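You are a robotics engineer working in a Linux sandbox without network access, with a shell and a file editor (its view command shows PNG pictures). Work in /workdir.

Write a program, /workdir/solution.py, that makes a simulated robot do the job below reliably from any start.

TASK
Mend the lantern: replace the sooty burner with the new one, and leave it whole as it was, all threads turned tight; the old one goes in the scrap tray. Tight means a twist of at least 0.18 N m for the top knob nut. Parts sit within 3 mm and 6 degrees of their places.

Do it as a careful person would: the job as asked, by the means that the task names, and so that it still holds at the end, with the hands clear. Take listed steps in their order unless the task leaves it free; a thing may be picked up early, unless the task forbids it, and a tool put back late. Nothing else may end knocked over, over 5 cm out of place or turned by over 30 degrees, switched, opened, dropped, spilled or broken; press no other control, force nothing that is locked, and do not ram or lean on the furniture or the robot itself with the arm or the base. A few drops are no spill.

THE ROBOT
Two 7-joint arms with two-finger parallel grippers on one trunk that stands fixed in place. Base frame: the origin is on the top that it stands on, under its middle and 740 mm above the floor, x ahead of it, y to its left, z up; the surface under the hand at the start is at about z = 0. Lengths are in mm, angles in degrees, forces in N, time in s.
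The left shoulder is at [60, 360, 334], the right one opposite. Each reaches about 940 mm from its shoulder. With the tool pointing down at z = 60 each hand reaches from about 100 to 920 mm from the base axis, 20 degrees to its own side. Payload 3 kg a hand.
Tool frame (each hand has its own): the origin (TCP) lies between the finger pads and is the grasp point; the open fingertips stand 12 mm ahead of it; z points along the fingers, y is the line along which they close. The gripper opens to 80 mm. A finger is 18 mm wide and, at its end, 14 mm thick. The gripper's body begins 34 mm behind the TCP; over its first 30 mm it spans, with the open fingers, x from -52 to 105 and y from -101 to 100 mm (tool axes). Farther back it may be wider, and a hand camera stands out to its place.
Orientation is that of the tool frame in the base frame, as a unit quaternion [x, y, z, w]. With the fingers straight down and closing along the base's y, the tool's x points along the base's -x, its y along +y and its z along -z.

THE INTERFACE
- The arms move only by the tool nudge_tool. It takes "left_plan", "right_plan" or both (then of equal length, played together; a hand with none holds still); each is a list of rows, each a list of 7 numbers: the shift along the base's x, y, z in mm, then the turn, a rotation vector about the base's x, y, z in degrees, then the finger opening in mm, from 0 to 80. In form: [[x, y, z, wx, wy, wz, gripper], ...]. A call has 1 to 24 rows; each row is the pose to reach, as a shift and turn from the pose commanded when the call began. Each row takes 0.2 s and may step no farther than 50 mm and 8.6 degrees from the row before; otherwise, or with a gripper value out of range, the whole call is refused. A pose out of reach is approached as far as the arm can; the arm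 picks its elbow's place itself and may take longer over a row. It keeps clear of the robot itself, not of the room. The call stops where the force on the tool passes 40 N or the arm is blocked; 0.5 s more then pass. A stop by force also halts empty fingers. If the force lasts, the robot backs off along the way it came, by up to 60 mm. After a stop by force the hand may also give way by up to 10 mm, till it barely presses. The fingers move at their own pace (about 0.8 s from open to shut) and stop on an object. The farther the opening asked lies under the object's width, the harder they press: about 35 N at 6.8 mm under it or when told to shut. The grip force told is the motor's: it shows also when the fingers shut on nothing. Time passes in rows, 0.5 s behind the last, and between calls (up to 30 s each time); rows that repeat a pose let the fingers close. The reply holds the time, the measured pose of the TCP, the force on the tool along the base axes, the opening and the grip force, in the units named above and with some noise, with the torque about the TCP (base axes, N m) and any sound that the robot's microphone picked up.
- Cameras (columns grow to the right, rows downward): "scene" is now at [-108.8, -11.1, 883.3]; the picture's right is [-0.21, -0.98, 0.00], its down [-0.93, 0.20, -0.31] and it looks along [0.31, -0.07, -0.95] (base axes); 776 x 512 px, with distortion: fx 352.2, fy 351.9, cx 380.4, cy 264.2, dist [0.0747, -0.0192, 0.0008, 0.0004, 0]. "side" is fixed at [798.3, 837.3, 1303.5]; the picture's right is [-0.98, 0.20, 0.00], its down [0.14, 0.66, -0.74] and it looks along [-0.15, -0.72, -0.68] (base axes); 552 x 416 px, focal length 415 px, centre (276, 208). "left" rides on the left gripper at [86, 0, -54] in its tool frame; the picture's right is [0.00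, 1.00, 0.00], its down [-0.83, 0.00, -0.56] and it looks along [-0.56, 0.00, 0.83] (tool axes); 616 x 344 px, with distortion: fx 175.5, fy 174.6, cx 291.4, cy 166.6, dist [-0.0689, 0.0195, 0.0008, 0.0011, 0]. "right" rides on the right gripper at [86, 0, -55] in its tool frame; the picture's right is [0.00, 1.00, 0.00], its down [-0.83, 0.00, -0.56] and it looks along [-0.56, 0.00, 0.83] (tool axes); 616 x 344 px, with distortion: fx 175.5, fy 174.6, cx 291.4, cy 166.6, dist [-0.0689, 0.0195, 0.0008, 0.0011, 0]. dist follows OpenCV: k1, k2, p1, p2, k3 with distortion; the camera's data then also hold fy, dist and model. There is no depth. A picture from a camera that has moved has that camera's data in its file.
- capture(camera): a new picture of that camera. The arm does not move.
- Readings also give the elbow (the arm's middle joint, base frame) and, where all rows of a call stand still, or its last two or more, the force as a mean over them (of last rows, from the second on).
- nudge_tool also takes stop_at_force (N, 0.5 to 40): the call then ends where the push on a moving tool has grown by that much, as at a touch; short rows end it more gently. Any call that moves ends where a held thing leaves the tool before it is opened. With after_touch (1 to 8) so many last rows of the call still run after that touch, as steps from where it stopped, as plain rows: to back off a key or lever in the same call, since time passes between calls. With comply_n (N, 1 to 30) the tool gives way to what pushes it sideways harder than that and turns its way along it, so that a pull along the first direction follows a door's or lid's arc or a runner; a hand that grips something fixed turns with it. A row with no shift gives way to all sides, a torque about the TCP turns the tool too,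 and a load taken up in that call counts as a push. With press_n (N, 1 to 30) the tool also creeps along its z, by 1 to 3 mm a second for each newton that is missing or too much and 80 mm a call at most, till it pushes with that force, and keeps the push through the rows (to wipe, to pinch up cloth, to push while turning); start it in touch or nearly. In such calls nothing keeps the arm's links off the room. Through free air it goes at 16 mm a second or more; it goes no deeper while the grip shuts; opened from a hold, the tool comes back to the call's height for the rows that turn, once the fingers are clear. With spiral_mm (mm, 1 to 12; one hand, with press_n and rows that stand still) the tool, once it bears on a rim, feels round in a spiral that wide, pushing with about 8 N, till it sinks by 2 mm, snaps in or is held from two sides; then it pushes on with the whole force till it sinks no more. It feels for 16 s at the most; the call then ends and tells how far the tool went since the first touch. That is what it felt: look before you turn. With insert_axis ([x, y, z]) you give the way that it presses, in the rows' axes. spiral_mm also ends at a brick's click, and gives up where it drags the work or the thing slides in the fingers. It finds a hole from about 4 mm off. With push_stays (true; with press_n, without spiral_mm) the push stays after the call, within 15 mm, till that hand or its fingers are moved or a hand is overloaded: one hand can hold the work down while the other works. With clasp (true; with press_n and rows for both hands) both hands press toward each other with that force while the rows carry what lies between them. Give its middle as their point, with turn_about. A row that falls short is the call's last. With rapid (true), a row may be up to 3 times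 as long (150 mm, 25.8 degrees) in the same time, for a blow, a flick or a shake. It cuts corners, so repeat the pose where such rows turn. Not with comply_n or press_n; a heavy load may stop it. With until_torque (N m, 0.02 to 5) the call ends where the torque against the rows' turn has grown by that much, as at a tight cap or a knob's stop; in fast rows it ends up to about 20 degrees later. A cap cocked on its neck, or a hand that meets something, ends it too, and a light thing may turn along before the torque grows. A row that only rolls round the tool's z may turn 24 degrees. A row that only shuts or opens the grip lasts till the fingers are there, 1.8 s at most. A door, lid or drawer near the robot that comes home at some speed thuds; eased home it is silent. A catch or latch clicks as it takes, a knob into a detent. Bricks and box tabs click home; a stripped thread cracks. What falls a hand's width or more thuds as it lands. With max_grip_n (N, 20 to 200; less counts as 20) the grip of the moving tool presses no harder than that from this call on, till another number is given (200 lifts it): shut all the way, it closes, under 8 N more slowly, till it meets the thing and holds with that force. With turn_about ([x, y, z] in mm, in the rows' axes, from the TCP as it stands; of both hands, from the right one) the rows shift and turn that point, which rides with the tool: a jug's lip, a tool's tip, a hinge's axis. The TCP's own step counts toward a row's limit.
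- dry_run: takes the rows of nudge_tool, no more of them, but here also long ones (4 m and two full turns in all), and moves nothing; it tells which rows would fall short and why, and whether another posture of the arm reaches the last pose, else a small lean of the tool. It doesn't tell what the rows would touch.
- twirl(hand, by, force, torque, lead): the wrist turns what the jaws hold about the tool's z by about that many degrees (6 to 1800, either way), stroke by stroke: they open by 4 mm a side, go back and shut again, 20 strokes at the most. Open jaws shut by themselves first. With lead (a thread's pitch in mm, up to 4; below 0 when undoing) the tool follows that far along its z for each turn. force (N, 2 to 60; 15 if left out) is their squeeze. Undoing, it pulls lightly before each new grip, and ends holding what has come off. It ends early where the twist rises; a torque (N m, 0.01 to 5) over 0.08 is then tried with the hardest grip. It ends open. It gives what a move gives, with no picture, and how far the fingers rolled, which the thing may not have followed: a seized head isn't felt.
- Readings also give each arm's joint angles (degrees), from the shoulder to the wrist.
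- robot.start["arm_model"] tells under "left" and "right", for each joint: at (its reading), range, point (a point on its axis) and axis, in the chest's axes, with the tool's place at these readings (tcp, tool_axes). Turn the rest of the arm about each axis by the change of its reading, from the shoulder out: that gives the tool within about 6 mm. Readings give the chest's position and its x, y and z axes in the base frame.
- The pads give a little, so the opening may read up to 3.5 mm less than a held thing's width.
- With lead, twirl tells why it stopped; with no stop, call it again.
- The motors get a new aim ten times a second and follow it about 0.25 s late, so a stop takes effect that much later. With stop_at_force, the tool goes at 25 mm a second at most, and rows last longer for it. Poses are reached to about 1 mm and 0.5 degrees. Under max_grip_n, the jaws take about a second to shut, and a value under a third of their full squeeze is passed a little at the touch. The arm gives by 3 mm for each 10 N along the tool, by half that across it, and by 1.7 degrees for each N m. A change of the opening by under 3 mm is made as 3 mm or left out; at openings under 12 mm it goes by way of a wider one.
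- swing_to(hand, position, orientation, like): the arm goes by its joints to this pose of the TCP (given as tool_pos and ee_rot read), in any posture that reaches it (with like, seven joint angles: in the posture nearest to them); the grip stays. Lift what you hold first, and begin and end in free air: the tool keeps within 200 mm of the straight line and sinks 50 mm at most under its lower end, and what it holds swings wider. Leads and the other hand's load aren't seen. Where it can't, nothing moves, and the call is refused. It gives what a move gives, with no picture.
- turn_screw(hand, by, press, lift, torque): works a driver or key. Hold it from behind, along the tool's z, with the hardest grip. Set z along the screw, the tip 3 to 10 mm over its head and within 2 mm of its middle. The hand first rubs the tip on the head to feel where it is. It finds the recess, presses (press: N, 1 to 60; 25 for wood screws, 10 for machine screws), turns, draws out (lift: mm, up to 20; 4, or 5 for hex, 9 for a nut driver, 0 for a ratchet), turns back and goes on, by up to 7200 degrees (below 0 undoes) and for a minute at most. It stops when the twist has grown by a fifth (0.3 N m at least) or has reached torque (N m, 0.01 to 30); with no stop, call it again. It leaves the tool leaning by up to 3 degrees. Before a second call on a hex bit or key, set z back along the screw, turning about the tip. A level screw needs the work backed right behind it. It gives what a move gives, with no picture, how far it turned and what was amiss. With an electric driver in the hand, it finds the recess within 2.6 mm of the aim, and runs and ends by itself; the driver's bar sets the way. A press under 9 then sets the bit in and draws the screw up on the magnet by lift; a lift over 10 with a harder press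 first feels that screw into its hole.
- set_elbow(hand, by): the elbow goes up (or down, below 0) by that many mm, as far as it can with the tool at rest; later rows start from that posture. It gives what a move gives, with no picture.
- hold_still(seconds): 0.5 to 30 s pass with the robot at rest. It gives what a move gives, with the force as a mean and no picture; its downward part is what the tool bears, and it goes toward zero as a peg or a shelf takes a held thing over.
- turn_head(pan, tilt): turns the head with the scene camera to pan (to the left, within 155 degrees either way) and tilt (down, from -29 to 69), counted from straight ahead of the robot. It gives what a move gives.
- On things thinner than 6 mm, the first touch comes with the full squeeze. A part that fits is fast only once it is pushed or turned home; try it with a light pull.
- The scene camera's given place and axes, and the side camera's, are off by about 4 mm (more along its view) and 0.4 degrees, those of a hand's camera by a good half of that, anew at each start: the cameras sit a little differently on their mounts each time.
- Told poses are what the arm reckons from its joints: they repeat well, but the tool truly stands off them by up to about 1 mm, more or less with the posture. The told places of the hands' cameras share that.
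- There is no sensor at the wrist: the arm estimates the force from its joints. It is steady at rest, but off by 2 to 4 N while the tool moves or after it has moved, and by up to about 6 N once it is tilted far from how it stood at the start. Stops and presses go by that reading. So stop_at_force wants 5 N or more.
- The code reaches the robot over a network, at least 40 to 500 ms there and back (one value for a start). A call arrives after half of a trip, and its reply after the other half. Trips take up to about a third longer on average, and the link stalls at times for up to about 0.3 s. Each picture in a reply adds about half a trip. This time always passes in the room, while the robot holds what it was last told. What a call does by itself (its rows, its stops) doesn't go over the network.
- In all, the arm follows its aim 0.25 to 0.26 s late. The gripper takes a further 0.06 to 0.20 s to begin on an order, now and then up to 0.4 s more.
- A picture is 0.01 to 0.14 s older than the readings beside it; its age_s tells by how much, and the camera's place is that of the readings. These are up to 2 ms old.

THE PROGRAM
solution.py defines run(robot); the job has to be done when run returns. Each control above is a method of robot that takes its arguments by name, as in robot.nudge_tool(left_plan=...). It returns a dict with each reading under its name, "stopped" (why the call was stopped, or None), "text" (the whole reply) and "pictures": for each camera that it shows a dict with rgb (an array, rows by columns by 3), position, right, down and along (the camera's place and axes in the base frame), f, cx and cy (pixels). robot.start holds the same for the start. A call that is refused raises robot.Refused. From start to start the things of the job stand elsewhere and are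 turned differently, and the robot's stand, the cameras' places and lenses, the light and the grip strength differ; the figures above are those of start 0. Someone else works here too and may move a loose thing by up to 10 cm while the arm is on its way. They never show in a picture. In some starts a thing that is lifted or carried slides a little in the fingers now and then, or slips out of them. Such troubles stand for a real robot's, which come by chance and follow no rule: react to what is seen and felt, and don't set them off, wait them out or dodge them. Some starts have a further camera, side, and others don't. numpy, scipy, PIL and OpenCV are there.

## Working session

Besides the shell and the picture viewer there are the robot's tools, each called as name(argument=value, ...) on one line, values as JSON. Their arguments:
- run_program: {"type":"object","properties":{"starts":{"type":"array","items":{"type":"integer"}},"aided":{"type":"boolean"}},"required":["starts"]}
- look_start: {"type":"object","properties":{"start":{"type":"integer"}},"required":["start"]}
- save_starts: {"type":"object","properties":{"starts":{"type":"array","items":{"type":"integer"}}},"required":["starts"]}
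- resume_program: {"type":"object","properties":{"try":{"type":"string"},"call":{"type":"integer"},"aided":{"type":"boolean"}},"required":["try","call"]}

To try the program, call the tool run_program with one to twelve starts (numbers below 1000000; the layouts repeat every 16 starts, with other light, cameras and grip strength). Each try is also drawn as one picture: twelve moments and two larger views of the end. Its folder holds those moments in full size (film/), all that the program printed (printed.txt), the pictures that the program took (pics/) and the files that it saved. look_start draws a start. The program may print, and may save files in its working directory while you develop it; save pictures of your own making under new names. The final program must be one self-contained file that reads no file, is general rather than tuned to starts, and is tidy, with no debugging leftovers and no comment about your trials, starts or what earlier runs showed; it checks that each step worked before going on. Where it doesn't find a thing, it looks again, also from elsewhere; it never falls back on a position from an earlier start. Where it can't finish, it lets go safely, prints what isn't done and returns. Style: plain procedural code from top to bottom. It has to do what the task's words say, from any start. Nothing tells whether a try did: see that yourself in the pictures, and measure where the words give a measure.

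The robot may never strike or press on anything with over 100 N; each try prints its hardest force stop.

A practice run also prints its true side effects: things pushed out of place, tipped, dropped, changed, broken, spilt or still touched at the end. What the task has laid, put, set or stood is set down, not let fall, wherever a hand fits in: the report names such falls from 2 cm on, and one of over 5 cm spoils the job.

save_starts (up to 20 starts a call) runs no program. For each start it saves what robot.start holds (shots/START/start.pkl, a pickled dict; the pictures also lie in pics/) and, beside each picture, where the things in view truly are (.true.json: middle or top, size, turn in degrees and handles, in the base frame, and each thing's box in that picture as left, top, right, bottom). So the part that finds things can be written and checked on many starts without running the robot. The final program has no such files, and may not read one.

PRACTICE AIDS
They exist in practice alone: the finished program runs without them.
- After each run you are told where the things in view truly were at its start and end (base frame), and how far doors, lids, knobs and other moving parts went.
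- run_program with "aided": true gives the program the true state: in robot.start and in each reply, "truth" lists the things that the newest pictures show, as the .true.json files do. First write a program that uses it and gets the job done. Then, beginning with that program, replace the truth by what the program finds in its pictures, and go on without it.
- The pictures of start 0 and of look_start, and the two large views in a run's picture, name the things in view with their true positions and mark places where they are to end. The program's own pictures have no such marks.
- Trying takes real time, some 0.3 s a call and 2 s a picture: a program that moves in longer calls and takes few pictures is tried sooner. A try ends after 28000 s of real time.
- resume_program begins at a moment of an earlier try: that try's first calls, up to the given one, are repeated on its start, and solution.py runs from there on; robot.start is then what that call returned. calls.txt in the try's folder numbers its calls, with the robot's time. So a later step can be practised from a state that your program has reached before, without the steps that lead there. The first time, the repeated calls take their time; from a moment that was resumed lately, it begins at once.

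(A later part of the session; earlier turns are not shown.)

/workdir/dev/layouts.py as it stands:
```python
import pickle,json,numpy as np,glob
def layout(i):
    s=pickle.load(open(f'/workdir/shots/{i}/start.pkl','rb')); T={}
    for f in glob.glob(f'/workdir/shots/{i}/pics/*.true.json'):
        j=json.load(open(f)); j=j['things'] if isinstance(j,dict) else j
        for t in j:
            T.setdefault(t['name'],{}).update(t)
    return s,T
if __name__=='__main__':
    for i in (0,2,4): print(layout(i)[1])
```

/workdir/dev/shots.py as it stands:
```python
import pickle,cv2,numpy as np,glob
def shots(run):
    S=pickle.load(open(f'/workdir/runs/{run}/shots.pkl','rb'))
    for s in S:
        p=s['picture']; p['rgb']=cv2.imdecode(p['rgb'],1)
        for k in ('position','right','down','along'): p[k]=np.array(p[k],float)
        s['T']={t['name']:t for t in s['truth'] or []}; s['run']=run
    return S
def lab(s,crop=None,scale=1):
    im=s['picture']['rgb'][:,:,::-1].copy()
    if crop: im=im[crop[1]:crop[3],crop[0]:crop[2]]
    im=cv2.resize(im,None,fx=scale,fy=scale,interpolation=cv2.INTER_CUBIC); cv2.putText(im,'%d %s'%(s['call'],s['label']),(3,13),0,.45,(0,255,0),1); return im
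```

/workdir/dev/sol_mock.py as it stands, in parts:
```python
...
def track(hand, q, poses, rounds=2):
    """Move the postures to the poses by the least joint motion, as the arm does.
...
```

```bash
cd /workdir; grep -n -B14 -A6 "#336 " /tmp/mock0.txt | cut -c1-190; cat dev/why.py
```

```text
387-  #323 t604 swing l n0 [463.9 -89.4 595.9] h144 t-25 g50.0 F[0 0 0] Tz0.00 q[-36 -22  70  93  18  69  -1]  
388-  #324 t608 swing l n0 [160.  60. 330.] h165 t30 g50.0 F[0 0 0] Tz0.00 q[  9 -39  43 144  37  98  18]  
389-  #325 t611 swing l n0 [160.  60. 330.] h165 t30 g50.0 F[0 0 0] Tz0.00 q[  9 -39  43 144  37  98  18]  
390-  #327 t613 nudge l n5 [160.   60.  160.3] h165 t30 g46.0 F[0 0 0] Tz0.00 q[  0 -18  63 155  41  65  16]  
391-  #328 t617 nudge l n2 [160.   60.   75.5] h165 t30 g46.0 F[0 0 0] Tz0.00 q[ -6  16  64 157  11  38  36] {'stop_': 12} 
392-  #329 t618 captu l n0 [160.   60.   75.5] h165 t30 g46.0 F[0 0 0] Tz0.00 q[ -6  16  64 157  11  38  36]  
393-    SIGHT None shield reach 18  ok 1.00 [160.  60.   0.] [0. 0.] err [0. 0. 0.] T 0
394-  #330 t619 nudge l n1 [160.   60.   75.5] h165 t30 g46.0 F[0 0 0] Tz0.00 q[ -6  16  64 157  11  38  36]  
395-  #331 t621 nudge l n1 [160.   60.   48.5] h165 t30 g46.0 F[0 0 0] Tz0.00 q[  2  22  55 157   3  33  40] {'stop_': 12} 
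396-  #332 t622 nudge l n1 [160.   60.   43.8] h165 t30 g46.0 F[0 0 0] Tz0.00 q[  3  23  53 156   2  32  40]  
397-  #333 t624 nudge l n5 [160.   60.   20.5] h165 t30 g46.0 F[0 0 0] Tz0.00 q[  8  28  46 155  -2  29  42]  
398-  #334 t625 nudge l n1 [160.   60.   20.5] h165 t30 g22.0 F[0 0 0] Tz0.00 q[  8  28  46 155  -2  29  42]  
399-  #335 t626 nudge l n3 [160.   60.   60.5] h165 t30 g22.0 F[0 0 0] Tz0.00 q[ -2  20  59 157   6  35  38]  
400-> thread shield
401:  #336 t628 nudge l n5 [160.  60. 245.] h165 t30 g22.0 F[0 0 0] Tz0.00 q[-68  34 128 154  -2  67  56]  
402-  #337 t631 swing l n0 [ 149.5 -173.   330. ] h-180 t30 g22.0 F[0 0 0] Tz0.00 q[ 27   6  46 115  26  72  63]  
403-  #339 t633 nudge l n2 [ 149.3 -177.9  245. ] h175 t30 g22.0 F[0 0 0] Tz0.00 q[ 29  16  45 118  19  63  60]  
404-  #340 t633 captu l n0 [ 149.3 -177.9  245. ] h175 t30 g22.0 F[0 0 0] Tz0.00 q[ 29  16  45 118  19  63  60]  
405-    HELD shield [  0.   -0.  -20.5] 1.00
406-    SIGHT None lantern reach 18  ok 1.00 [  92.5 -173.     0. ] [0. 0.] err [1. 0. 0.] T 0
407-  #341 t634 nudge l n2 [  92.5 -173.   245. ] h175 t30 g22.0 F[0 0 0] Tz0.00 q[ 31  13  49 122  23  60  62]  
def why(world,hand,q,gap=80):
    q=q[None]; centres,radii,link=arm_balls(hand,q,gap); c=centres[0]; tcp=link_frames(hand,q)[1][0,8]; out=[]
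    o,orad,ol=arm_balls(OTHER[hand],world['joints'][OTHER[hand]][None]); o=o[0]; outer=link>=3
    D=distances(c[outer],o)-orad-24-radii[outer,None]; i,j=np.unravel_index(D.argmin(),D.shape); out.append((D.min(),f'other{link[outer][i]}-{ol[j]}'))
    D=distances(c[outer],MAST[:,:3])-MAST[:,3]-18-radii[outer,None]; i,j=np.unravel_index(D.argmin(),D.shape); out.append((D.min(),f'mast{link[outer][i]}z{MAST[j,2]:.0f}r{MAST[j,3]:.0f}'))
    D=distances(c[link>=6],c[link<=2])-radii[link<=2]-radii[link>=6,None]-24; i,j=np.unravel_index(D.argmin(),D.shape); out.append((D.min(),f'self{link[link>=6][i]}-{link[link<=2][j]}'))
    m=np.minimum(q[0]-LOWEST,HIGHEST-q[0])-5; out.append((m.min(),f'q{m.argmin()+1}'))
    B=np.vstack(list(world['blocks'].values())); N=[k for k,v in world['blocks'].items() for _ in v]; hd=np.hypot(*(tcp[:2]-B[:,:2]).T)<12
    D=block_distances(c[outer],B)-(radii+np.where(link==8,5,14))[outer,None]; D=np.where(hd&(link==8)[outer,None],99,D); i,j=np.unravel_index(D.argmin(),D.shape); out.append((D.min(),f'{N[j]}{link[outer][i]}'))
    arm=outer&(link<8); out.append(((c[arm,2]-radii[arm]-14).min(),'table'))
    out.append(((c[outer,0]-radii[outer]+330).min(),'back'))
    return ' '.join('%s:%.0f'%(n,v) for v,n in sorted(out)[:3])
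```

```bash
cd /workdir/dev; cat w.py; cat > u12.py <<'E'
from w import *
np.set_printoptions(precision=0,suppress=True,linewidth=200)
q=np.array([[9,-39,43,144,37,98,18.]]); P=lambda z:np.array([[160,60,z,165,30.]])
q=track('left',q,P(330),8)[0]
for z in np.arange(330,19,-10.):
    q,e=track('left',q,P(z),3)
    if z%30==0: print(z,q[0],e)
for step in (5,15,37):
    r=q.copy()
    for z in np.arange(20,250,step): r,e=track('left',r,P(z),3)
    print(step,r[0],e)
E
python3 u12.py; sed -n 80,90p mock.py
```

```text
"""rebuild world + views from the shots of a logged run"""
import sys,glob,pickle,os,time
sys.path.insert(0,'/workdir/dev')
from shots import *
for f in sorted(glob.glob('/workdir/src/p*.py')): exec(open(f).read())
np.set_printoptions(precision=1,suppress=True,linewidth=200)
TRUE={'nut':'top knob nut','shade':'lantern shade','chimney':'slotted chimney','shield':'heat shield','globe':'lantern globe','mantle':'gauze mantle','sooty burner':'sooty burner','burner':'burner','lantern':'hire lantern tank','tray':'scrap tray','leaflet':'lantern leaflet','stand':'spare part stand'}
def true_place(s,name):
    t=s['T'].get(TRUE[name])
    if t is None: return None
    c=np.array(t.get('centre',t.get('top')),float); a=np.radians(t['yaw'])
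    return np.array([*(c[:2]-(name=='lantern')*np.array([np.cos(a),np.sin(a)])),c[2]-PARTS[name]['height']/2 if name in PARTS else 0])
class R: pass
CACHE={}
def load(run):
    S=shots(run); fn='/tmp/mount_%s.pkl'%run
    if os.path.exists(fn): mount,errs=pickle.load(open(fn,'rb'))
    else:
        mount,errs={}, {'left':[],'right':[]}
        for s in S:
            h=s['camera']
            if h in SIDE and h not in mount:
                p=s['picture']; tcp,axes=tool({'reply':s['reply']},h); mount[h]=((p['position']-tcp)@axes,axes.T@np.column_stack([p[k] for k in ('right','down','along')]))
        for s in S:
            if s['camera'] in SIDE and s['held'] is None and len(errs[s['camera']])<7: view_of(world_of(s,mount,errs),s['camera'],s['picture'])
        pickle.dump((mount,errs),open(fn,'wb'))
    for s in S: s['mount'],s['errs']=mount,errs
    return S
def world_of(s,mount=None,errs=None):
    r=R(); r.start=s['reply']; w=begin(r); w['mount']=mount or s['mount']; w['mount errors']=errs or {k:list(v) for k,v in s['errs'].items()}
    w['held'],w['stack']=s['held'],list(s['stack']); w['hand']=s['camera'] if s['camera'] in SIDE else 'left'
    for n,p in s['where'].items():
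        t=s.get('stance',{}).get(n,(0,0))
        if n not in w['stack'] and n!=s['held'] and ('stance' in s or n!='leaflet'): record(w,n,*p,*t)
    note_room(w); return w
def draw(s,v,pieces,pose,im=None,col=(0,255,0),k=2):
    if im is None: im=cv2.resize(s['picture']['rgb'][:,:,::-1],None,fx=k,fy=k,interpolation=cv2.INTER_CUBIC); im=(im*(0.55+0.45*cv2.resize(v['free'],None,fx=k,fy=k))[...,None]).astype(np.uint8)
    e,f=model(v,pieces,np.array(pose,float))
    for p in project(v,pose[:3]+e[:,:3]): cv2.circle(im,tuple(((p+.5)*k).astype(int).tolist()),1,col,-1)
    for p in project(v,pose[:3]+f[:,:3]): cv2.circle(im,tuple(((p+.5)*k).astype(int).tolist()),1,(255,0,255),-1)
    return im
def crop(im,v,p,w,k=2,label=''):
    c=((project(v,np.array(p,float)[None])[0]+.5)*k).astype(int); im=cv2.copyMakeBorder(im,w,w,w,w,0); c=np.clip(c,0,[im.shape[1]-2*w,im.shape[0]-2*w]); im=im[c[1]:c[1]+2*w,c[0]:c[0]+2*w].copy()
    cv2.putText(im,label,(3,12),0,.42,(0,255,255),1); return im
def sheet(ims,n,fn):
    ims=ims+[ims[0]*0]*(-len(ims)%n); cv2.imwrite('/workdir/pics/'+fn,np.vstack([np.hstack(ims[i:i+n]) for i in range(0,len(ims),n)]))
330.0 [  9. -39.  43. 144.  37.  98.  18.] [54.]
300.0 [  8. -37.  46. 147.  38.  93.  17.] [51.]
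270.0 [  8. -35.  49. 149.  40.  88.  17.] [46.]
240.0 [  7. -32.  52. 151.  41.  83.  16.] [42.]
210.0 [  5. -28.  56. 153.  41.  77.  15.] [35.]
180.0 [  3. -23.  60. 154.  42.  70.  15.] [27.]
150.0 [ -1. -16.  65. 155.  40.  62.  16.] [17.]
120.0 [ -7.  -5.  70. 156.  34.  52.  20.] [3.]
90.0 [ -7.  10.  68. 157.  19.  41.  30.] [2.]
60.0 [  1.  19.  57. 157.   8.  35.  37.] [15.]
30.0 [  8.  25.  48. 156.   2.  30.  40.] [27.]
5 [  4. -34.  54. 151.  42.  85.  15.] [42.]
15 [  2. -36.  55. 151.  43.  86.  14.] [41.]
37 [  4. -34.  54. 151.  42.  85.  14.] [41.]
        txt=buf.getvalue(); open(f'/tmp/mock{i}.txt','w').write(txt)
        bad=[l for l in txt.split('\n') if 'Not done' in l or 'Error' in l or 'Stopped' in l]; lastop=[l for l in txt.split('\n') if l.startswith('>')][-1]
        print(i,'t',round(m.t),'calls',LOG['calls'],'swings',m.swings,'rests',txt.count('> rest'),'worst',m.worst,'setbacks',txt.count('SETBACK'),'twist',round(m.thread),'cpu',round(time.time()-t0),bad,lastop if bad else '',flush=True)
```

run_program(starts=[401,402,403,405,407,408], aided=true)

```text
start 401: the program ran to its end; ended at 317 s after 153 calls; force stops 0; side effects: none; picture: runs/037_start401/film.png
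truly, at the start (base frame, mm): hire lantern tank middle [164.0, -171.0, 99.0], turned -125.0 degrees; burner middle [195.0, -345.0, 21.0], turned -171.0 degrees; lantern globe middle [165.0, -170.0, 110.0], turned -125.0 degrees; lantern shade middle [165.0, -170.0, 175.0], turned -125.0 degrees; top knob nut middle [165.0, -170.0, 200.0], turned -125.0 degrees; sooty burner middle [165.0, -170.0, 87.0], turned -125.0 degrees; scrap tray top [229.0, 334.0, 4.0], turned -98.0 degrees; lantern leaflet middle [440.0, 58.0, 133.0], turned -82.0 degrees; spare part stand middle [230.0, -383.0, 11.0], turned -115.0 degrees
truly, at the end (base frame, mm): hire lantern tank middle [164.0, -170.0, 99.0], turned -124.0 degrees; burner middle [85.0, 261.0, 16.0], turned -46.0 degrees; gauze mantle middle [164.0, -170.0, 117.0], turned -124.0 degrees; lantern globe middle [165.0, -170.0, 110.0], turned -124.0 degrees; lantern shade middle [165.0, -170.0, 175.0], turned -124.0 degrees; top knob nut middle [165.0, -170.0, 200.0], turned -124.0 degrees; sooty burner middle [165.0, -169.0, 87.0], turned -124.0 degrees; scrap tray top [229.0, 334.0, 4.0], turned -98.0 degrees; lantern leaflet middle [440.0, 58.0, 133.0], turned -82.0 degrees
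cpu 101 Dropped('burner') | Dropped('burner') | Blocked('the right') | Blocked('the left') | GIVEUP burner the burner is nowhere to be seen | Blocked('the right') | Blocked('the left') | Stopped: the burner is nowhere to be seen | Not done: the old burner is not in the scrap tray; the burner is not o twist 0

start 402: the program ran to its end; ended at 2096 s after 1106 calls; force stops 21, the hardest at 269 N; side effects: none; picture: runs/037_start402/film.png
truly, at the start (base frame, mm): hire lantern tank middle [127.0, -193.0, 99.0], turned -62.0 degrees; burner middle [193.0, -412.0, 18.0], turned -150.0 degrees; gauze mantle middle [126.0, -192.0, 117.0], turned -62.0 degrees; lantern globe middle [126.0, -192.0, 110.0], turned -62.0 degrees; lantern shade middle [126.0, -192.0, 175.0], turned -62.0 degrees; top knob nut middle [126.0, -192.0, 200.0], turned -62.0 degrees; sooty burner middle [126.0, -192.0, 87.0], turned -62.0 degrees; scrap tray top [250.0, 214.0, 4.0], turned -114.0 degrees; lantern leaflet middle [425.0, -141.0, 133.0], turned -87.0 degrees; spare part stand middle [208.0, -480.0, 11.0], turned -110.0 degrees
truly, at the end (base frame, mm): hire lantern tank middle [193.0, -32.0, 99.0], turned -65.0 degrees; burner middle [309.0, -109.0, 12.0], turned 27.0 degrees; gauze mantle middle [193.0, -30.0, 117.0], turned -57.0 degrees; lantern globe middle [148.0, 100.0, 29.0], turned -30.0 degrees; heat shield middle [58.0, 122.0, 9.0], turned -38.0 degrees; slotted chimney middle [237.0, 61.0, 12.0], turned 42.0 degrees; lantern shade middle [419.0, 180.0, 15.0], turned -64.0 degrees; top knob nut middle [417.0, 315.0, 11.0], turned -10.0 degrees; sooty burner middle [194.0, -30.0, 87.0], turned -65.0 degrees; scrap tray top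 [250.0, 214.0, 4.0], turned -114.0 degrees; spare part stand middle [207.0, -480.0, 11.0], turned -110.0 degrees; teal t-shirt middle [621.0, -516.0, 37.0], its own corners (two of the hem, then the upper outer ends) [[542.0, -520.0, 6.0], [614.0, -512.0, 6.0], [670.0, -614.0, 6.0], [566.0, -439.0, 6.0]], the middle of its top edge [705.0, -538.0, 10.0], 21% lying open; washing basket middle [618.0, -525.0, 40.0], turned -90.0 degrees; lantern leaflet middle [425.0, -141.0, 133.0], turned -87.0 degrees
cpu 583 Dropped('burner') | Blocked('the left') | Blocked('the left') | Blocked('the left') | Dropped('burner') | Blocked('the left') | Blocked('the right') | Missed('lantern') | Dropped('nut') | Missed('nut') | Dropped('chimney') | Blocked('the right') | Dropped('globe') | Missed('globe') | Missed('globe') | Missed('globe') | Blocked(' twist 0

start 403: the program ran to its end; ended at 1257 s after 649 calls; force stops 0; side effects: none; picture: runs/037_start403/film.png
truly, at the start (base frame, mm): hire lantern tank middle [105.0, -157.0, 99.0], turned -67.0 degrees; burner middle [219.0, -375.0, 21.0], turned 61.0 degrees; gauze mantle middle [105.0, -156.0, 117.0], turned -67.0 degrees; lantern globe middle [105.0, -156.0, 110.0], turned -67.0 degrees; heat shield middle [105.0, -156.0, 153.0], turned -67.0 degrees; lantern shade middle [105.0, -156.0, 175.0], turned -67.0 degrees; top knob nut middle [105.0, -156.0, 200.0], turned -67.0 degrees; sooty burner middle [105.0, -156.0, 87.0], turned -67.0 degrees; scrap tray top [244.0, 222.0, 4.0], turned -79.0 degrees; lantern leaflet middle [459.0, -136.0, 133.0], turned -86.0 degrees; spare part stand middle [212.0, -427.0, 11.0], turned -73.0 degrees
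truly, at the end (base frame, mm): 
cpu 237 Dropped('burner') | Dropped('nut') | Dropped('chimney') | Missed('chimney') | Missed('chimney') | Dropped('chimney') | Dropped('shield') | Dropped('globe') | Dropped('mantle') | Dropped('mantle') | Dropped('sooty burner') | Not done: the burner is not on the lantern; the mantle is not on the l twist 0

start 405: the program ran to its end; ended at 1304 s after 684 calls; force stops 0; side effects: lp mantle is still touched; picture: runs/037_start405/film.png
truly, at the start (base frame, mm): hire lantern tank middle [81.0, -149.0, 99.0], turned -59.0 degrees; burner middle [245.0, -383.0, 21.0], turned -30.0 degrees; gauze mantle middle [80.0, -148.0, 117.0], turned -59.0 degrees; lantern globe middle [80.0, -148.0, 110.0], turned -59.0 degrees; heat shield middle [80.0, -148.0, 153.0], turned -59.0 degrees; lantern shade middle [80.0, -148.0, 175.0], turned -59.0 degrees; top knob nut middle [80.0, -148.0, 200.0], turned -59.0 degrees; sooty burner middle [80.0, -148.0, 87.0], turned -59.0 degrees; scrap tray top [209.0, 228.0, 4.0], turned -110.0 degrees; lantern leaflet middle [370.0, -116.0, 133.0], turned -77.0 degrees; spare part stand middle [240.0, -420.0, 11.0], turned -86.0 degrees; teal t-shirt middle [621.0, -516.0, 37.0], its own corners (two of the hem, then the upper outer ends) [[542.0, -520.0, 6.0], [614.0, -512.0, 6.0], [670.0, -614.0, 6.0], [566.0, -439.0, 6.0]], the middle of its top edge [705.0, -538.0, 10.0], 21% lying open; washing basket middle [618.0, -525.0, 40.0], turned -90.0 degrees
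truly, at the end (base frame, mm): 
cpu 180 Blocked('the right') | Dropped('nut') | Dropped('chimney') | Missed('chimney') | Blocked('the left') | Blocked('the right') | Blocked('the left') | Blocked('the right') | Blocked('the right') | Blocked('the left') | GIVEUP chimney the left | Dropped('shield') | Dropped('globe') | Missed('globe') | Dropped('mantle') | Dropped('ma twist 0

start 407: the program ran to its end; ended at 2118 s after 955 calls; force stops 0; side effects: none; picture: runs/037_start407/film.png
truly, at the start (base frame, mm): hire lantern tank middle [204.0, 44.0, 99.0], turned -130.0 degrees; burner middle [175.0, -282.0, 12.0], turned 107.0 degrees; gauze mantle middle [205.0, 44.0, 117.0], turned -130.0 degrees; lantern globe middle [205.0, 44.0, 110.0], turned -130.0 degrees; lantern shade middle [205.0, 44.0, 175.0], turned -130.0 degrees; top knob nut middle [205.0, 44.0, 200.0], turned -130.0 degrees; sooty burner middle [205.0, 44.0, 87.0], turned -130.0 degrees; scrap tray top [240.0, 319.0, 4.0], turned -90.0 degrees; lantern leaflet middle [454.0, 15.0, 133.0], turned -79.0 degrees
truly, at the end (base frame, mm): hire lantern tank middle [206.0, 44.0, 99.0], turned -127.0 degrees; burner middle [200.0, -80.0, 12.0], turned -113.0 degrees; gauze mantle middle [206.0, 46.0, 117.0], turned -127.0 degrees; lantern globe middle [249.0, 169.0, 29.0], turned 135.0 degrees; heat shield middle [348.0, -183.0, 9.0], turned -56.0 degrees; slotted chimney middle [338.0, -244.0, 12.0], turned -42.0 degrees; lantern shade middle [358.0, -380.0, 15.0], turned 173.0 degrees; top knob nut middle [142.0, -203.0, 11.0], turned -132.0 degrees; sooty burner middle [206.0, 46.0, 87.0], turned -127.0 degrees; scrap tray top [240.0, 319.0, 4.0],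 turned -90.0 degrees
cpu 676 Dropped('burner') | Dropped('nut') | Dropped('chimney') | Dropped('shield') | Dropped('globe') | Missed('globe') | Missed('globe') | Missed('globe') | Missed('globe') | Missed('globe') | Missed('globe') | Missed('globe') | Missed('globe') | Missed('globe') | Missed('globe') | GIVEUP globe globe | Missed('globe') | GIVEUP globe g twist 0

start 408: the program ran to its end; ended at 1518 s after 777 calls; force stops 0; side effects: none; picture: runs/037_start408/film.png
truly, at the start (base frame, mm): hire lantern tank middle [21.0, -146.0, 99.0], turned -104.0 degrees; burner middle [238.0, -306.0, 21.0], turned -25.0 degrees; lantern globe middle [22.0, -145.0, 110.0], turned -104.0 degrees; lantern shade middle [22.0, -145.0, 175.0], turned -104.0 degrees; top knob nut middle [22.0, -145.0, 200.0], turned -104.0 degrees; sooty burner middle [22.0, -145.0, 87.0], turned -104.0 degrees; scrap tray top [244.0, 356.0, 4.0], turned -110.0 degrees; lantern leaflet middle [424.0, -21.0, 133.0], turned -97.0 degrees; spare part stand middle [241.0, -347.0, 11.0], turned -99.0 degrees; teal t-shirt middle [621.0, -416.0, 37.0], its own corners (two of the hem, then the upper outer ends) [[542.0, -420.0, 6.0], [614.0, -412.0, 6.0], [670.0, -514.0, 6.0], [566.0, -339.0, 6.0]], the middle of its top edge [705.0, -438.0, 10.0], 21% lying open; washing basket middle [618.0, -425.0, 40.0], turned -90.0 degrees
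truly, at the end (base frame, mm): hire lantern tank middle [21.0, -146.0, 99.0], turned -103.0 degrees; burner middle [139.0, -120.0, 12.0], turned -8.0 degrees; gauze mantle middle [127.0, 153.0, 18.0], turned 156.0 degrees; lantern globe middle [317.0, 72.0, 31.0], turned 175.0 degrees; heat shield middle [294.0, 26.0, 9.0], turned -163.0 degrees; slotted chimney middle [239.0, -176.0, 12.0], turned 150.0 degrees; lantern shade middle [440.0, 299.0, 15.0], turned -42.0 degrees; top knob nut middle [252.0, 184.0, 11.0], turned 85.0 degrees; sooty burner middle [242.0, 366.0, 20.0], turned 90.0 degrees; scrap tray top [244.0, 356.0, 4.0], turned -110.0 degrees; scrap tray middle [244.0, 356.0, 15.0], turned -110.0 degrees; lantern leaflet middle [424.0, -21.0, 133.0], turned -97.0 degrees
cpu 301 Dropped('burner') | Dropped('nut') | Dropped('chimney') | Missed('chimney') | Missed('chimney') | Dropped('shield') | Dropped('globe') | Blocked('the left') | Blocked('the right') | Missed('globe') | Missed('globe') | Blocked('the left') | Blocked('the left') | GIVEUP globe the left | Dropped('mantle') | Missed('mantle') | Dropp twist 0
```

```bash
cd /workdir; grep -n "^> \|SETBACK\|DROP\|INSPECT\|CRASH" runs/037_start402/log.txt | cut -c1-150 | head -70; grep -n -i "stopp\|force\|blocked" runs/037_start402/log.txt | grep "#" | cut -c1-260 | head -30
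```

```text
1:> survey
5:> rest right
9:> rest left
12:> rest left
20:> relay burner
21:> pick_anyhow burner
39:DROP burner
45:> find_loose burner
49:SETBACK Dropped('burner')
50:> relay burner
51:> pick_anyhow burner
52:> rest right
71:> park burner
156:SETBACK Blocked('the left arm found no clear way')
157:> park burner
242:SETBACK Blocked('the left arm found no clear way')
243:> park burner
328:SETBACK Blocked('the left arm found no clear way')
329:> park burner
371:> find_loose burner
374:> search burner 300 True
377:SETBACK Dropped('burner')
378:> inspect burner
379:> rest left
391:    INSPECT burner [ 308.7 -109.     0. ] [0. 0.] err [-0.3  0.   0. ] T 0 27.0
392:> relay burner
393:> pick_anyhow burner
394:> rest right
415:SETBACK Blocked('the left arm found no clear way')
416:> reserve
417:> rest left
421:> unscrew 87
422:SETBACK Blocked('the right arm found no clear way')
423:> rest right
424:> unscrew 30
430:> search lantern 200 False
433:SETBACK Missed('lantern')
434:> rest left
437:> unscrew 18
709:DROP nut
715:> find_loose nut
717:SETBACK Dropped('nut')
718:> inspect nut
729:    INSPECT nut [301.6 103.6   3.3] [103.6  90. ] err [-0.4  0.6 -1.2] T 90 13.0
730:> pick_fallen nut
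739:> park nut
750:> inspect nut
758:> search nut 300 True
761:SETBACK Missed('nut')
762:> inspect nut
768:    INSPECT nut [471.6 195.6   3.3] [344.8  90. ] err [ 0.6 -0.4 -1.2] T 90 -108.0
769:> pick_fallen nut
780:> park nut
793:> inspect nut
801:    INSPECT nut [417.3 315.3   0. ] [0. 0.] err [ 0.3  0.3 -0.5] T 0 -10.0
802:> take shade
810:> park shade
819:> take chimney
832:DROP chimney
839:> find_loose chimney
841:SETBACK Dropped('chimney')
842:> inspect chimney
848:    INSPECT chimney [237.6  61.4   0. ] [0. 0.] err [ 0.6  0.4 -0.5] T 0 42.0
849:> take shield
885:SETBACK Blocked('the right arm found no clear way')
886:> park shield
896:> take globe
909:DROP globe
915:> find_loose globe
920:SETBACK Dropped('globe')
72:  #55 t107 nudge l n14 [161.9 -21.  207.1] h-150 t44 g28.1 F[-2 -1 -3] Tz-0.04 q[ -4 -22  63 152  71  71  40]  ['stopped in row 14 (left hand): the force on the tool passed its limit at 199 N (the readings are from after th']
86:  #58 t110 nudge l n9 [162.8 -19.2 206.2] h165 t45 g27.8 F[ 0 -4 -7] Tz-0.55 q[ -6   9  67 136  25  74  34]  ['stopped in row 9 (left hand): the force on the tool passed its limit at 159 N (the readings are from after the']
100:  #61 t113 nudge l n6 [163.1  -0.9 207. ] h149 t44 g27.8 F[ 3 -1  7] Tz-0.35 q[ -3  11  67 134  14  80  29]  ['stopped in row 6 (left hand): the force on the tool passed its limit at 269 N (the readings are from after the']
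114:  #64 t119 nudge l n19 [160.9   1.6 207.1] h-150 t44 g27.8 F[ 1 -1 -4] Tz-0.36 q[-12 -36  68 155  76  84  35]  ['stopped in row 19 (left hand): the force on the tool passed its limit at 139 N (the readings are from after th']
128:  #67 t122 nudge l n4 [141.6  17.9 206.9] h-150 t45 g27.8 F[ 0  1 -2] Tz-0.16 q[ -7 -40  64 160  79  86  34]  ['stopped in row 4 (left hand): the force on the tool passed its limit at 134 N (the readings are from after the']
142:  #70 t127 nudge l n12 [183.2 -42.  207.5] h-150 t45 g28.1 F[ 1 -2 -4] Tz-0.35 q[-21 -26  77 147  75  77  36]  ['stopped in row 12 (left hand): the force on the tool passed its limit at 103 N (the readings are from after th']
158:  #73 t130 nudge l n4 [160.1 -19.8 207.3] h-150 t44 g28.4 F[  1  -1 -10] Tz-0.40 q[-13 -31  71 152  76  80  37]  ['stopped in row 4 (left hand): the force on the tool passed its limit at 121 N (the readings are from after the']
172:  #76 t133 nudge l n6 [163.6 -61.9 207.2] h-135 t45 g28.4 F[ 0 -3 -7] Tz-0.16 q[-12 -35  75 152  91  73  47]  ['stopped in row 6 (left hand): the force on the tool passed its limit at 82 N (the readings are from after the ']
186:  #79 t135 nudge l n4 [164.1 -40.3 206.5] h-135 t45 g28.4 F[-1 -2 -9] Tz-0.14 q[-10 -36  71 155  89  75  46]  ['stopped in row 4 (left hand): the force on the tool passed its limit at 124 N (the readings are from after the']
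200:  #82 t138 nudge l n4 [183.8 -20.  206.9] h-135 t44 g28.4 F[-1  4  4] Tz-0.21 q[-11 -35  68 156  86  76  44]  ['stopped in row 4 (left hand): the force on the tool passed its limit at 126 N (the readings are from after the']
214:  #85 t141 nudge l n6 [141.1 -64.8 207.4] h-150 t45 g28.4 F[ 1 -3 -4] Tz-0.32 q[-15 -30  78 148  81  77  39]  ['stopped in row 6 (left hand): the force on the tool passed its limit at 75 N (the readings are from after the ']
228:  #88 t143 nudge l n4 [142.4 -40.4 206.9] h-150 t44 g28.4 F[-1 -1 -7] Tz-0.47 q[-12 -32  73 151  80  79  39]  ['stopped in row 4 (left hand): the force on the tool passed its limit at 114 N (the readings are from after the']
244:  #91 t146 nudge l n4 [142.4 -61.4 207. ] h-150 t45 g28.5 F[ 0 -1 -9] Tz-0.38 q[-15 -30  77 148  81  77  40]  ['stopped in row 4 (left hand): the force on the tool passed its limit at 74 N (the readings are from after the ']
258:  #94 t149 nudge l n5 [162.1 -60.8 206.8] h-135 t45 g28.4 F[  1  -1 -10] Tz-0.35 q[-12 -34  74 152  90  73  47]  ['stopped in row 5 (left hand): the force on the tool passed its limit at 148 N (the readings are from after the']
272:  #97 t152 nudge l n4 [163.4 -40.6 207.1] h-135 t45 g28.5 F[ 0  1 -6] Tz-0.06 q[ -9 -35  70 155  89  74  46]  ['stopped in row 4 (left hand): the force on the tool passed its limit at 76 N (the readings are from after the ']
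286:  #100 t154 nudge l n4 [184.8 -42.1 206.8] h-135 t45 g28.4 F[ 1 -3 -6] Tz-0.14 q[-14 -32  72 153  87  73  44]  ['stopped in row 4 (left hand): the force on the tool passed its limit at 122 N (the readings are from after the']
300:  #103 t157 nudge l n4 [162.9 -21.2 206.3] h-135 t45 g28.4 F[ 0 -3 -6] Tz-0.13 q[ -7 -37  67 158  88  76  45]  ['stopped in row 4 (left hand): the force on the tool passed its limit at 137 N (the readings are from after the']
314:  #106 t159 nudge l n4 [204.9 -20.  206.4] h-135 t45 g28.4 F[ 0 -3 -5] Tz-0.20 q[-16 -30  69 154  83  75  42]  ['stopped in row 4 (left hand): the force on the tool passed its limit at 129 N (the readings are from after the']
330:  #109 t162 nudge l n5 [164.2 -42.  206.7] h-135 t45 g28.4 F[ 0 -3 -8] Tz-0.02 q[-10 -35  71 155  89  75  46]  ['stopped in row 5 (left hand): the force on the tool passed its limit at 120 N (the readings are from after the']
344:  #112 t165 nudge l n4 [162.9 -61.1 207.1] h-135 t45 g28.4 F[ 0 -2 -7] Tz-0.26 q[-11 -34  74 152  90  72  47]  ['stopped in row 4 (left hand): the force on the tool passed its limit at 100 N (the readings are from after the']
358:  #115 t168 nudge l n4 [179.7 -48.4 201.2] h-135 t45 g12.7 F[-5 -4  8] Tz-0.22 q[-15 -31  74 153  88  72  44]  ['stopped in row 4 (left hand): the force on the tool passed its limit at 125 N (the readings are from after the']
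401:  #148 t232 nudge l n4 [ 309.  -109.1   84.1] h180 t-18 g57.6 F[1 0 0] Tz-0.01 q[ 62  22   1 133 -45  24 103] {'stop_': 12} ['the left forearm leant on something, up to 30 N', 'stopped in row 4 (left hand): the arm was blocked (forearm on something outside
404:  #152 t242 nudge l n4 [ 308.7 -109.4   83.7] h180 t-18 g57.6 F[ 1 -2  1] Tz-0.06 q[ 60  22   2 133 -46  23 103] {'stop_': 12} ['the left forearm leant on something, up to 25 N', 'stopped in row 4 (left hand): the arm was blocked (forearm on something outs
407:  #156 t253 nudge l n4 [ 308.8 -109.    83.7] h180 t-18 g57.6 F[ 1 -1  0] Tz0.11 q[ 59  22   3 133 -46  23 104] {'stop_': 12} ['the left forearm leant on something, up to 12 N', 'stopped in row 4 (left hand): the arm was blocked; the commanded pose is now 
410:  #160 t264 nudge l n4 [ 309.2 -108.8   82.9] h180 t-18 g57.6 F[ 0  0 -1] Tz0.06 q[ 58  22   4 132 -47  24 104] {'stop_': 12} ['the left forearm leant on something, up to 51 N', 'stopped in row 4 (left hand): the arm was blocked; the commanded pose is now 
413:  #164 t275 nudge l n4 [ 309.  -110.    82.9] h180 t-18 g57.6 F[ 1 -1  3] Tz0.18 q[ 57  22   5 132 -48  25 105] {'stop_': 12} ['the left forearm leant on something, up to 34 N', 'stopped in row 4 (left hand): the arm was blocked (forearm on something outsi
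```

View /workdir/runs/037_start402/film.png

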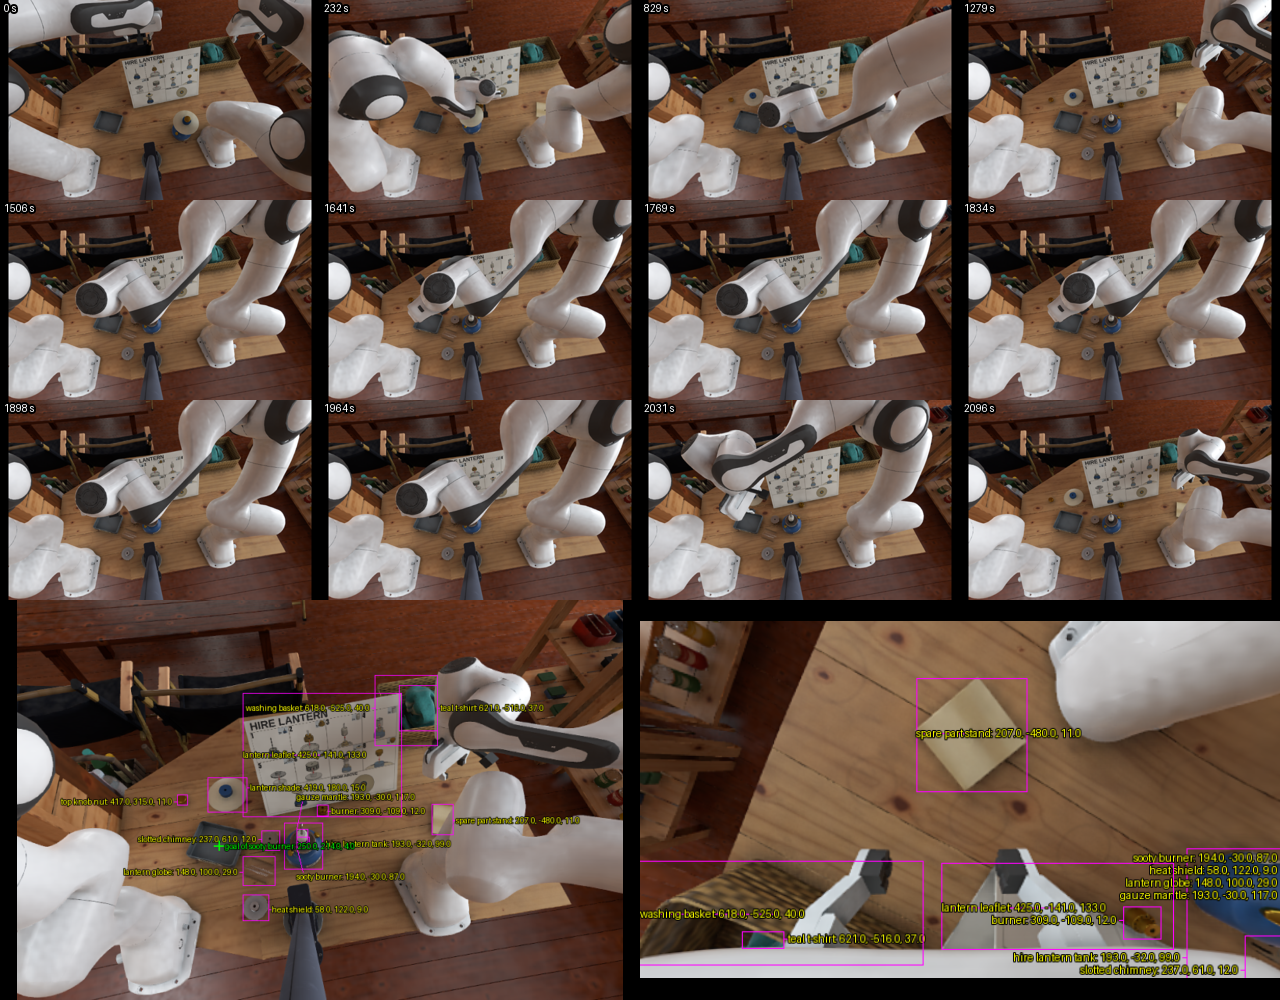

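```bash
cd /workdir; sed -n 1,90p runs/037_start402/log.txt | cut -c1-210
```

```text
> survey
    SIGHT scene leaflet reach 300  ok 0.88 [ 426.7 -142.9    0. ] [-87.4   0. ] err [ 1.7 -1.9  0. ] T 0
    SIGHT scene lantern reach 400  ok 0.79 [ 125.5 -194.4    0. ] [0. 0.] err [-1.  -2.2  0. ] T 0
    SIGHT scene tray reach 400  ok 0.87 [249.9 216.    0. ] [64.8  0. ] err [-0.1  2.   0. ] T None
> rest right
  #1 t11 swing r n0 [ 560.6 -451.3  565.2] h-179 t-17 g80.0 F[-1 -4  1] Tz0.17 q[-46 -25  33 113  -2  66 -17]  
  #2 t13 swing r n0 [ 699.7 -423.3  734.5] h-176 t-44 g80.0 F[ 0 -1  1] Tz0.03 q[-79  -6  71  80  -2  55 -18]  
  #3 t15 swing r n0 [ 518.6 -548.4 1072.4] h174 t-94 g80.0 F[2 0 2] Tz-0.40 q[-112   13  108   48   -3   42  -19]  
> rest left
  #4 t16 swing l n0 [507.2 -95.4 529.7] h177 t-15 g80.0 F[ 2 -2  1] Tz-0.14 q[35  0 10 96  2 60 44]  
  #5 t20 swing l n0 [ 498.2  161.2 1099.8] h164 t-98 g80.0 F[-3 -2 -2] Tz0.33 q[-80  -5  95  42   4  41 -22]  
> rest left
  #7 t23 swing r n0 [ 702.1 -393.7  645.9] h-172 t-29 g80.0 F[0 0 3] Tz0.09 q[-99 -14  87  83   8  64 -22]  
  #8 t25 swing r n0 [ 513.8 -430.3  406.4] h176 t12 g80.0 F[-1  1  0] Tz0.21 q[-85 -38  66 118  17  86 -23]  
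  #9 t26 swing r n0 [ 279.9 -400.   329.6] h150 t25 g80.0 F[ 0  0 -1] Tz-0.02 q[-78 -70  48 152  32 111 -30]  
  #11 t27 nudge r n1 [ 280.  -400.   330.5] h150 t25 g80.0 F[0 0 0] Tz0.01 q[-78 -69  48 152  32 111 -30]  
    SIGHT right leaflet reach 18  ok 0.66 [ 422.8 -143.1    0. ] [-86.7   0. ] err [-2.2 -2.1  0. ] T 0
    SIGHT right stand reach 300  ok 0.86 [ 207.4 -481.2    0. ] [70.2  0. ] err [-0.6 -1.2  0. ] T 0
    SIGHT right burner reach 300  ok 0.75 [ 193.2 -413.     5.9] [75.  24.2] err [ 0.2 -1.  -0.1] T 27
> relay burner
> pick_anyhow burner
  #13 t33 swing r n0 [ 197.  -414.7  330.1] h155 t53 g80.0 F[ 1  2 -1] Tz0.09 q[-58 -41  32 154   7 116 -18]  
  #15 t35 nudge r n5 [ 196.9 -414.2  164.3] h155 t53 g58.0 F[ 0  1 -1] Tz-0.13 q[-62 -17  42 165  10  82  -8]  
  #16 t39 nudge r n2 [ 196.6 -414.8   83.7] h155 t53 g58.0 F[ 0  1 -1] Tz0.02 q[-65   6  40 165  -3  63   4] {'stop_': 12} 
    SIGHT right burner reach 18  ok 0.77 [ 193.7 -412.2    5.9] [76.6 24.2] err [ 0.7 -0.2 -0.1] T 27
  #18 t40 nudge r n2 [ 196.7 -413.6   84. ] h155 t53 g58.0 F[-1 -2 -3] Tz-0.16 q[-65   6  40 165  -3  63   4]  
  #19 t42 nudge r n2 [ 196.7 -413.8   48. ] h155 t53 g58.0 F[1 2 0] Tz0.17 q[-67  18  37 163 -13  57  12] {'stop_': 12} 
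  #20 t43 nudge r n1 [ 196.7 -414.    43.5] h155 t53 g58.0 F[-1  0 -1] Tz-0.10 q[-66  19  36 162 -14  57  13]  
  #21 t44 nudge r n4 [ 197.5 -414.    23.6] h155 t53 g58.0 F[0 0 2] Tz-0.08 q[-64  24  32 161 -18  54  16]  
  #22 t46 nudge r n1 [ 196.6 -413.7   23.5] h155 t53 g33.4 F[1 0 0] Tz-0.12 q[-64  24  32 161 -18  54  16]  
      TRUTH burner [ 193. -412.   18.] -> [ 193. -410.   18.] tilt 23 yaw -139.0
  #23 t47 nudge r n3 [ 197.  -413.6   64.3] h155 t53 g33.4 F[ 0  1 -4] Tz-0.32 q[-67  13  40 164  -9  60   9]  
  #24 t53 nudge r n9 [ 266.7 -414.1  330.3] h155 t53 g33.4 F[-1  1 -3] Tz-0.39 q[-63 -30  40 144  11 113 -12]  
  #25 swing_to REFUSED it found no way there; nothing moved [413.3  -5.7 449.7] [-61.  10. 118. 105. -24.  93. -53.]
  #26 t61 nudge r n13 [ 261.3 -157.9  268.7] h-111 t53 g33.4 F[ 2 -1 -1] Tz-0.17 q[-24 -30  75 139   3  98 -34]  
  #27 t63 nudge r n9 [259.8 -60.4 151.1] h-75 t53 g33.4 F[0 0 1] Tz0.07 q[-40 -35 111 136  -1  73 -42]  
  #28 t66 nudge r n12 [259.8 -60.3 140.7] h-75 t-27 g33.4 F[ 1  1 -2] Tz0.03 q[  25  -11   34  164   80   26 -120]  
  #29 t69 nudge r n2 [259.8 -60.4  90.7] h-75 t-27 g33.4 F[-1  1  0] Tz-0.08 q[  25    3   34  160   95   18 -139] {'stop_': 12} 
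DROP burner
  #30 t70 nudge r n1 [259.7 -60.5  90.6] h-75 t-27 g44.4 F[-1  1  1] Tz-0.07 q[  25    3   34  160   95   18 -140]  
      TRUTH burner [256. -56.  84.] -> [ 309. -109.   12.] tilt 0 yaw 27.0
  #31 t72 nudge r n8 [259.  -60.4 244.9] h-75 t-27 g44.4 F[ 0  2 -3] Tz-0.15 q[ 24 -35  29 166  60  46 -98]  
  #34 t73 nudge r n1 [259.1 -60.3 244.4] h-75 t-27 g44.4 F[ 0  2 -3] Tz-0.16 q[ 24 -35  29 166  60  45 -98]  
  #35 t74 nudge r n1 [259.1 -60.2 244.5] h-75 t-27 g44.4 F[ 0  2 -3] Tz-0.15 q[ 24 -35  29 166  60  45 -98]  
> find_loose burner
    SIGHT right burner reach 250 F NO 0.12 true [ 309. -109.    0.] T 0
  #38 t80 nudge r n10 [ 154.1 -161.4  245.2] h-102 t40 g44.4 F[0 0 1] Tz0.20 q[  9 -48  61 156  20  93 -38]  
  #39 t81 nudge r n3 [ 122.7 -191.4  244.8] h-110 t61 g44.4 F[2 2 0] Tz-0.13 q[  0 -40  72 152  16 106 -30]  
SETBACK Dropped('burner')
> relay burner
> pick_anyhow burner
> rest right
  #41 t85 nudge r n2 [ 122.9 -191.7  329.6] h-110 t60 g44.4 F[0 0 1] Tz-0.09 q[  6 -46  59 147   9 119 -35]  
  #42 t87 swing r n0 [366.5 -31.  387.6] h-113 t26 g44.4 F[-3 -1 -1] Tz0.24 q[-33 -25  75 114   5  93 -29]  
  #43 t89 swing r n0 [ 643.2 -110.5  655.9] h-139 t-27 g44.4 F[ 0  2 -1] Tz-0.08 q[-74  -8  91  81   4  68 -26]  
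  #44 t91 swing r n0 [ 519.3 -548.3 1072.1] h174 t-94 g44.4 F[ 1 -1  3] Tz-0.26 q[-110   13  107   48   -3   42  -19]  
  #45 t93 swing l n0 [ 435.5 -193.8  666.9] h156 t-30 g80.0 F[ 1 -2 -1] Tz0.05 q[-45 -15  86  85  38  56  23]  
  #46 t95 swing l n0 [ 122.7 -192.8  329.6] h-145 t44 g80.0 F[-1 -1  1] Tz-0.27 q[-14 -23  81 127  74  71  66]  
  #48 t96 nudge l n2 [ 124.5 -193.3  266.3] h-145 t44 g58.0 F[ 0 -4  1] Tz-0.43 q[-27 -24  96 129  78  68  60]  
    SIGHT left lantern reach 18  ok 0.72 [ 123.2 -193.6    0. ] [0. 0.] err [-3.3 -1.5  0. ] T 0
  #50 t98 nudge l n4 [ 125.5 -192.3  230.4] h-145 t44 g58.0 F[ 1 -3  2] Tz-0.28 q[-34 -26 103 129  82  68  56]  
  #51 t99 nudge l n5 [ 125.2 -193.1  205.9] h-145 t44 g58.0 F[ 2 -2  2] Tz-0.36 q[-38 -29 107 129  86  68  53]  
  #52 t101 nudge l n1 [ 125.8 -193.2  207.1] h-145 t44 g28.2 F[ 0 -2  7] Tz-0.34 q[-37 -29 107 129  86  68  53]  
  #53 t102 nudge l n3 [ 125.5 -193.1  245.2] h-145 t44 g28.2 F[ -1   0 -10] Tz-0.22 q[-31 -25 100 129  80  67  57]  
      TRUTH hire lantern tank [ 127. -193.   99.] -> [ 126. -193.  137.] tilt 0 yaw -62.0
      TRUTH gauze mantle [ 126. -192.  117.] -> [ 126. -192.  155.] tilt 0 yaw -62.0
      TRUTH lantern globe [ 126. -192.  110.] -> [ 126. -192.  148.] tilt 0 yaw -62.0
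      TRUTH lantern shade [ 126. -192.  175.] -> [ 126. -192.  213.] tilt 0 yaw -62.0
      TRUTH top knob nut [ 126. -192.  200.] -> [ 126. -192.  238.] tilt 0 yaw -62.0
      TRUTH sooty burner [ 126. -192.   87.] -> [ 126. -192.  125.] tilt 0 yaw -62.0
> park burner
  #55 t107 nudge l n14 [161.9 -21.  207.1] h-150 t44 g28.1 F[-2 -1 -3] Tz-0.04 q[ -4 -22  63 152  71  71  40]  ['stopped in row 14 (left hand): the force on the tool passed its limit at 199 N (the readings are 
      TRUTH hire lantern tank [ 126. -193.  137.] -> [161. -20. 100.] tilt 1 yaw -70.0
      TRUTH gauze mantle [ 126. -192.  155.] -> [161. -20. 118.] tilt 1 yaw -70.0
      TRUTH lantern globe [ 126. -192.  148.] -> [161. -20. 111.] tilt 1 yaw -70.0
      TRUTH lantern shade [ 126. -192.  213.] -> [161. -20. 175.] tilt 1 yaw -70.0
      TRUTH top knob nut [ 126. -192.  238.] -> [161. -20. 201.] tilt 1 yaw -70.0
      TRUTH sooty burner [ 126. -192.  125.] -> [160. -19.  88.] tilt 1 yaw -69.0
  #56 t108 nudge l n2 [162.3 -20.7 244.5] h-150 t44 g28.1 F[ 0 -3 -8] Tz-0.50 q[  0 -28  56 152  70  78  43]  
      TRUTH hire lantern tank [161. -20. 100.] -> [161. -21. 137.] tilt 0 yaw -70.0
      TRUTH gauze mantle [161. -20. 118.] -> [161. -21. 155.] tilt 0 yaw -70.0
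      TRUTH lantern globe [161. -20. 111.] -> [161. -20. 148.] tilt 0 yaw -70.0
      TRUTH lantern shade [161. -20. 175.] -> [162. -20. 213.] tilt 0 yaw -70.0
      TRUTH top knob nut [161. -20. 201.] -> [162. -20. 238.] tilt 0 yaw -70.0
      TRUTH sooty burner [160. -19.  88.] -> [161. -20. 125.] tilt 0 yaw -70.0
  #58 t110 nudge l n9 [162.8 -19.2 206.2] h165 t45 g27.8 F[ 0 -4 -7] Tz-0.55 q[ -6   9  67 136  25  74  34]  ['stopped in row 9 (left hand): the force on the tool passed its limit at 159 N (the readings are fro
      TRUTH hire lantern tank [161. -21. 137.] -> [160. -18.  99.] tilt 0 yaw -115.0
      TRUTH gauze mantle [161. -21. 155.] -> [160. -17. 117.] tilt 0 yaw -115.0
      TRUTH lantern globe [161. -20. 148.] -> [160. -17. 110.] tilt 0 yaw -115.0
      TRUTH lantern shade [162. -20. 213.] -> [160. -17. 175.] tilt 0 yaw -115.0
```

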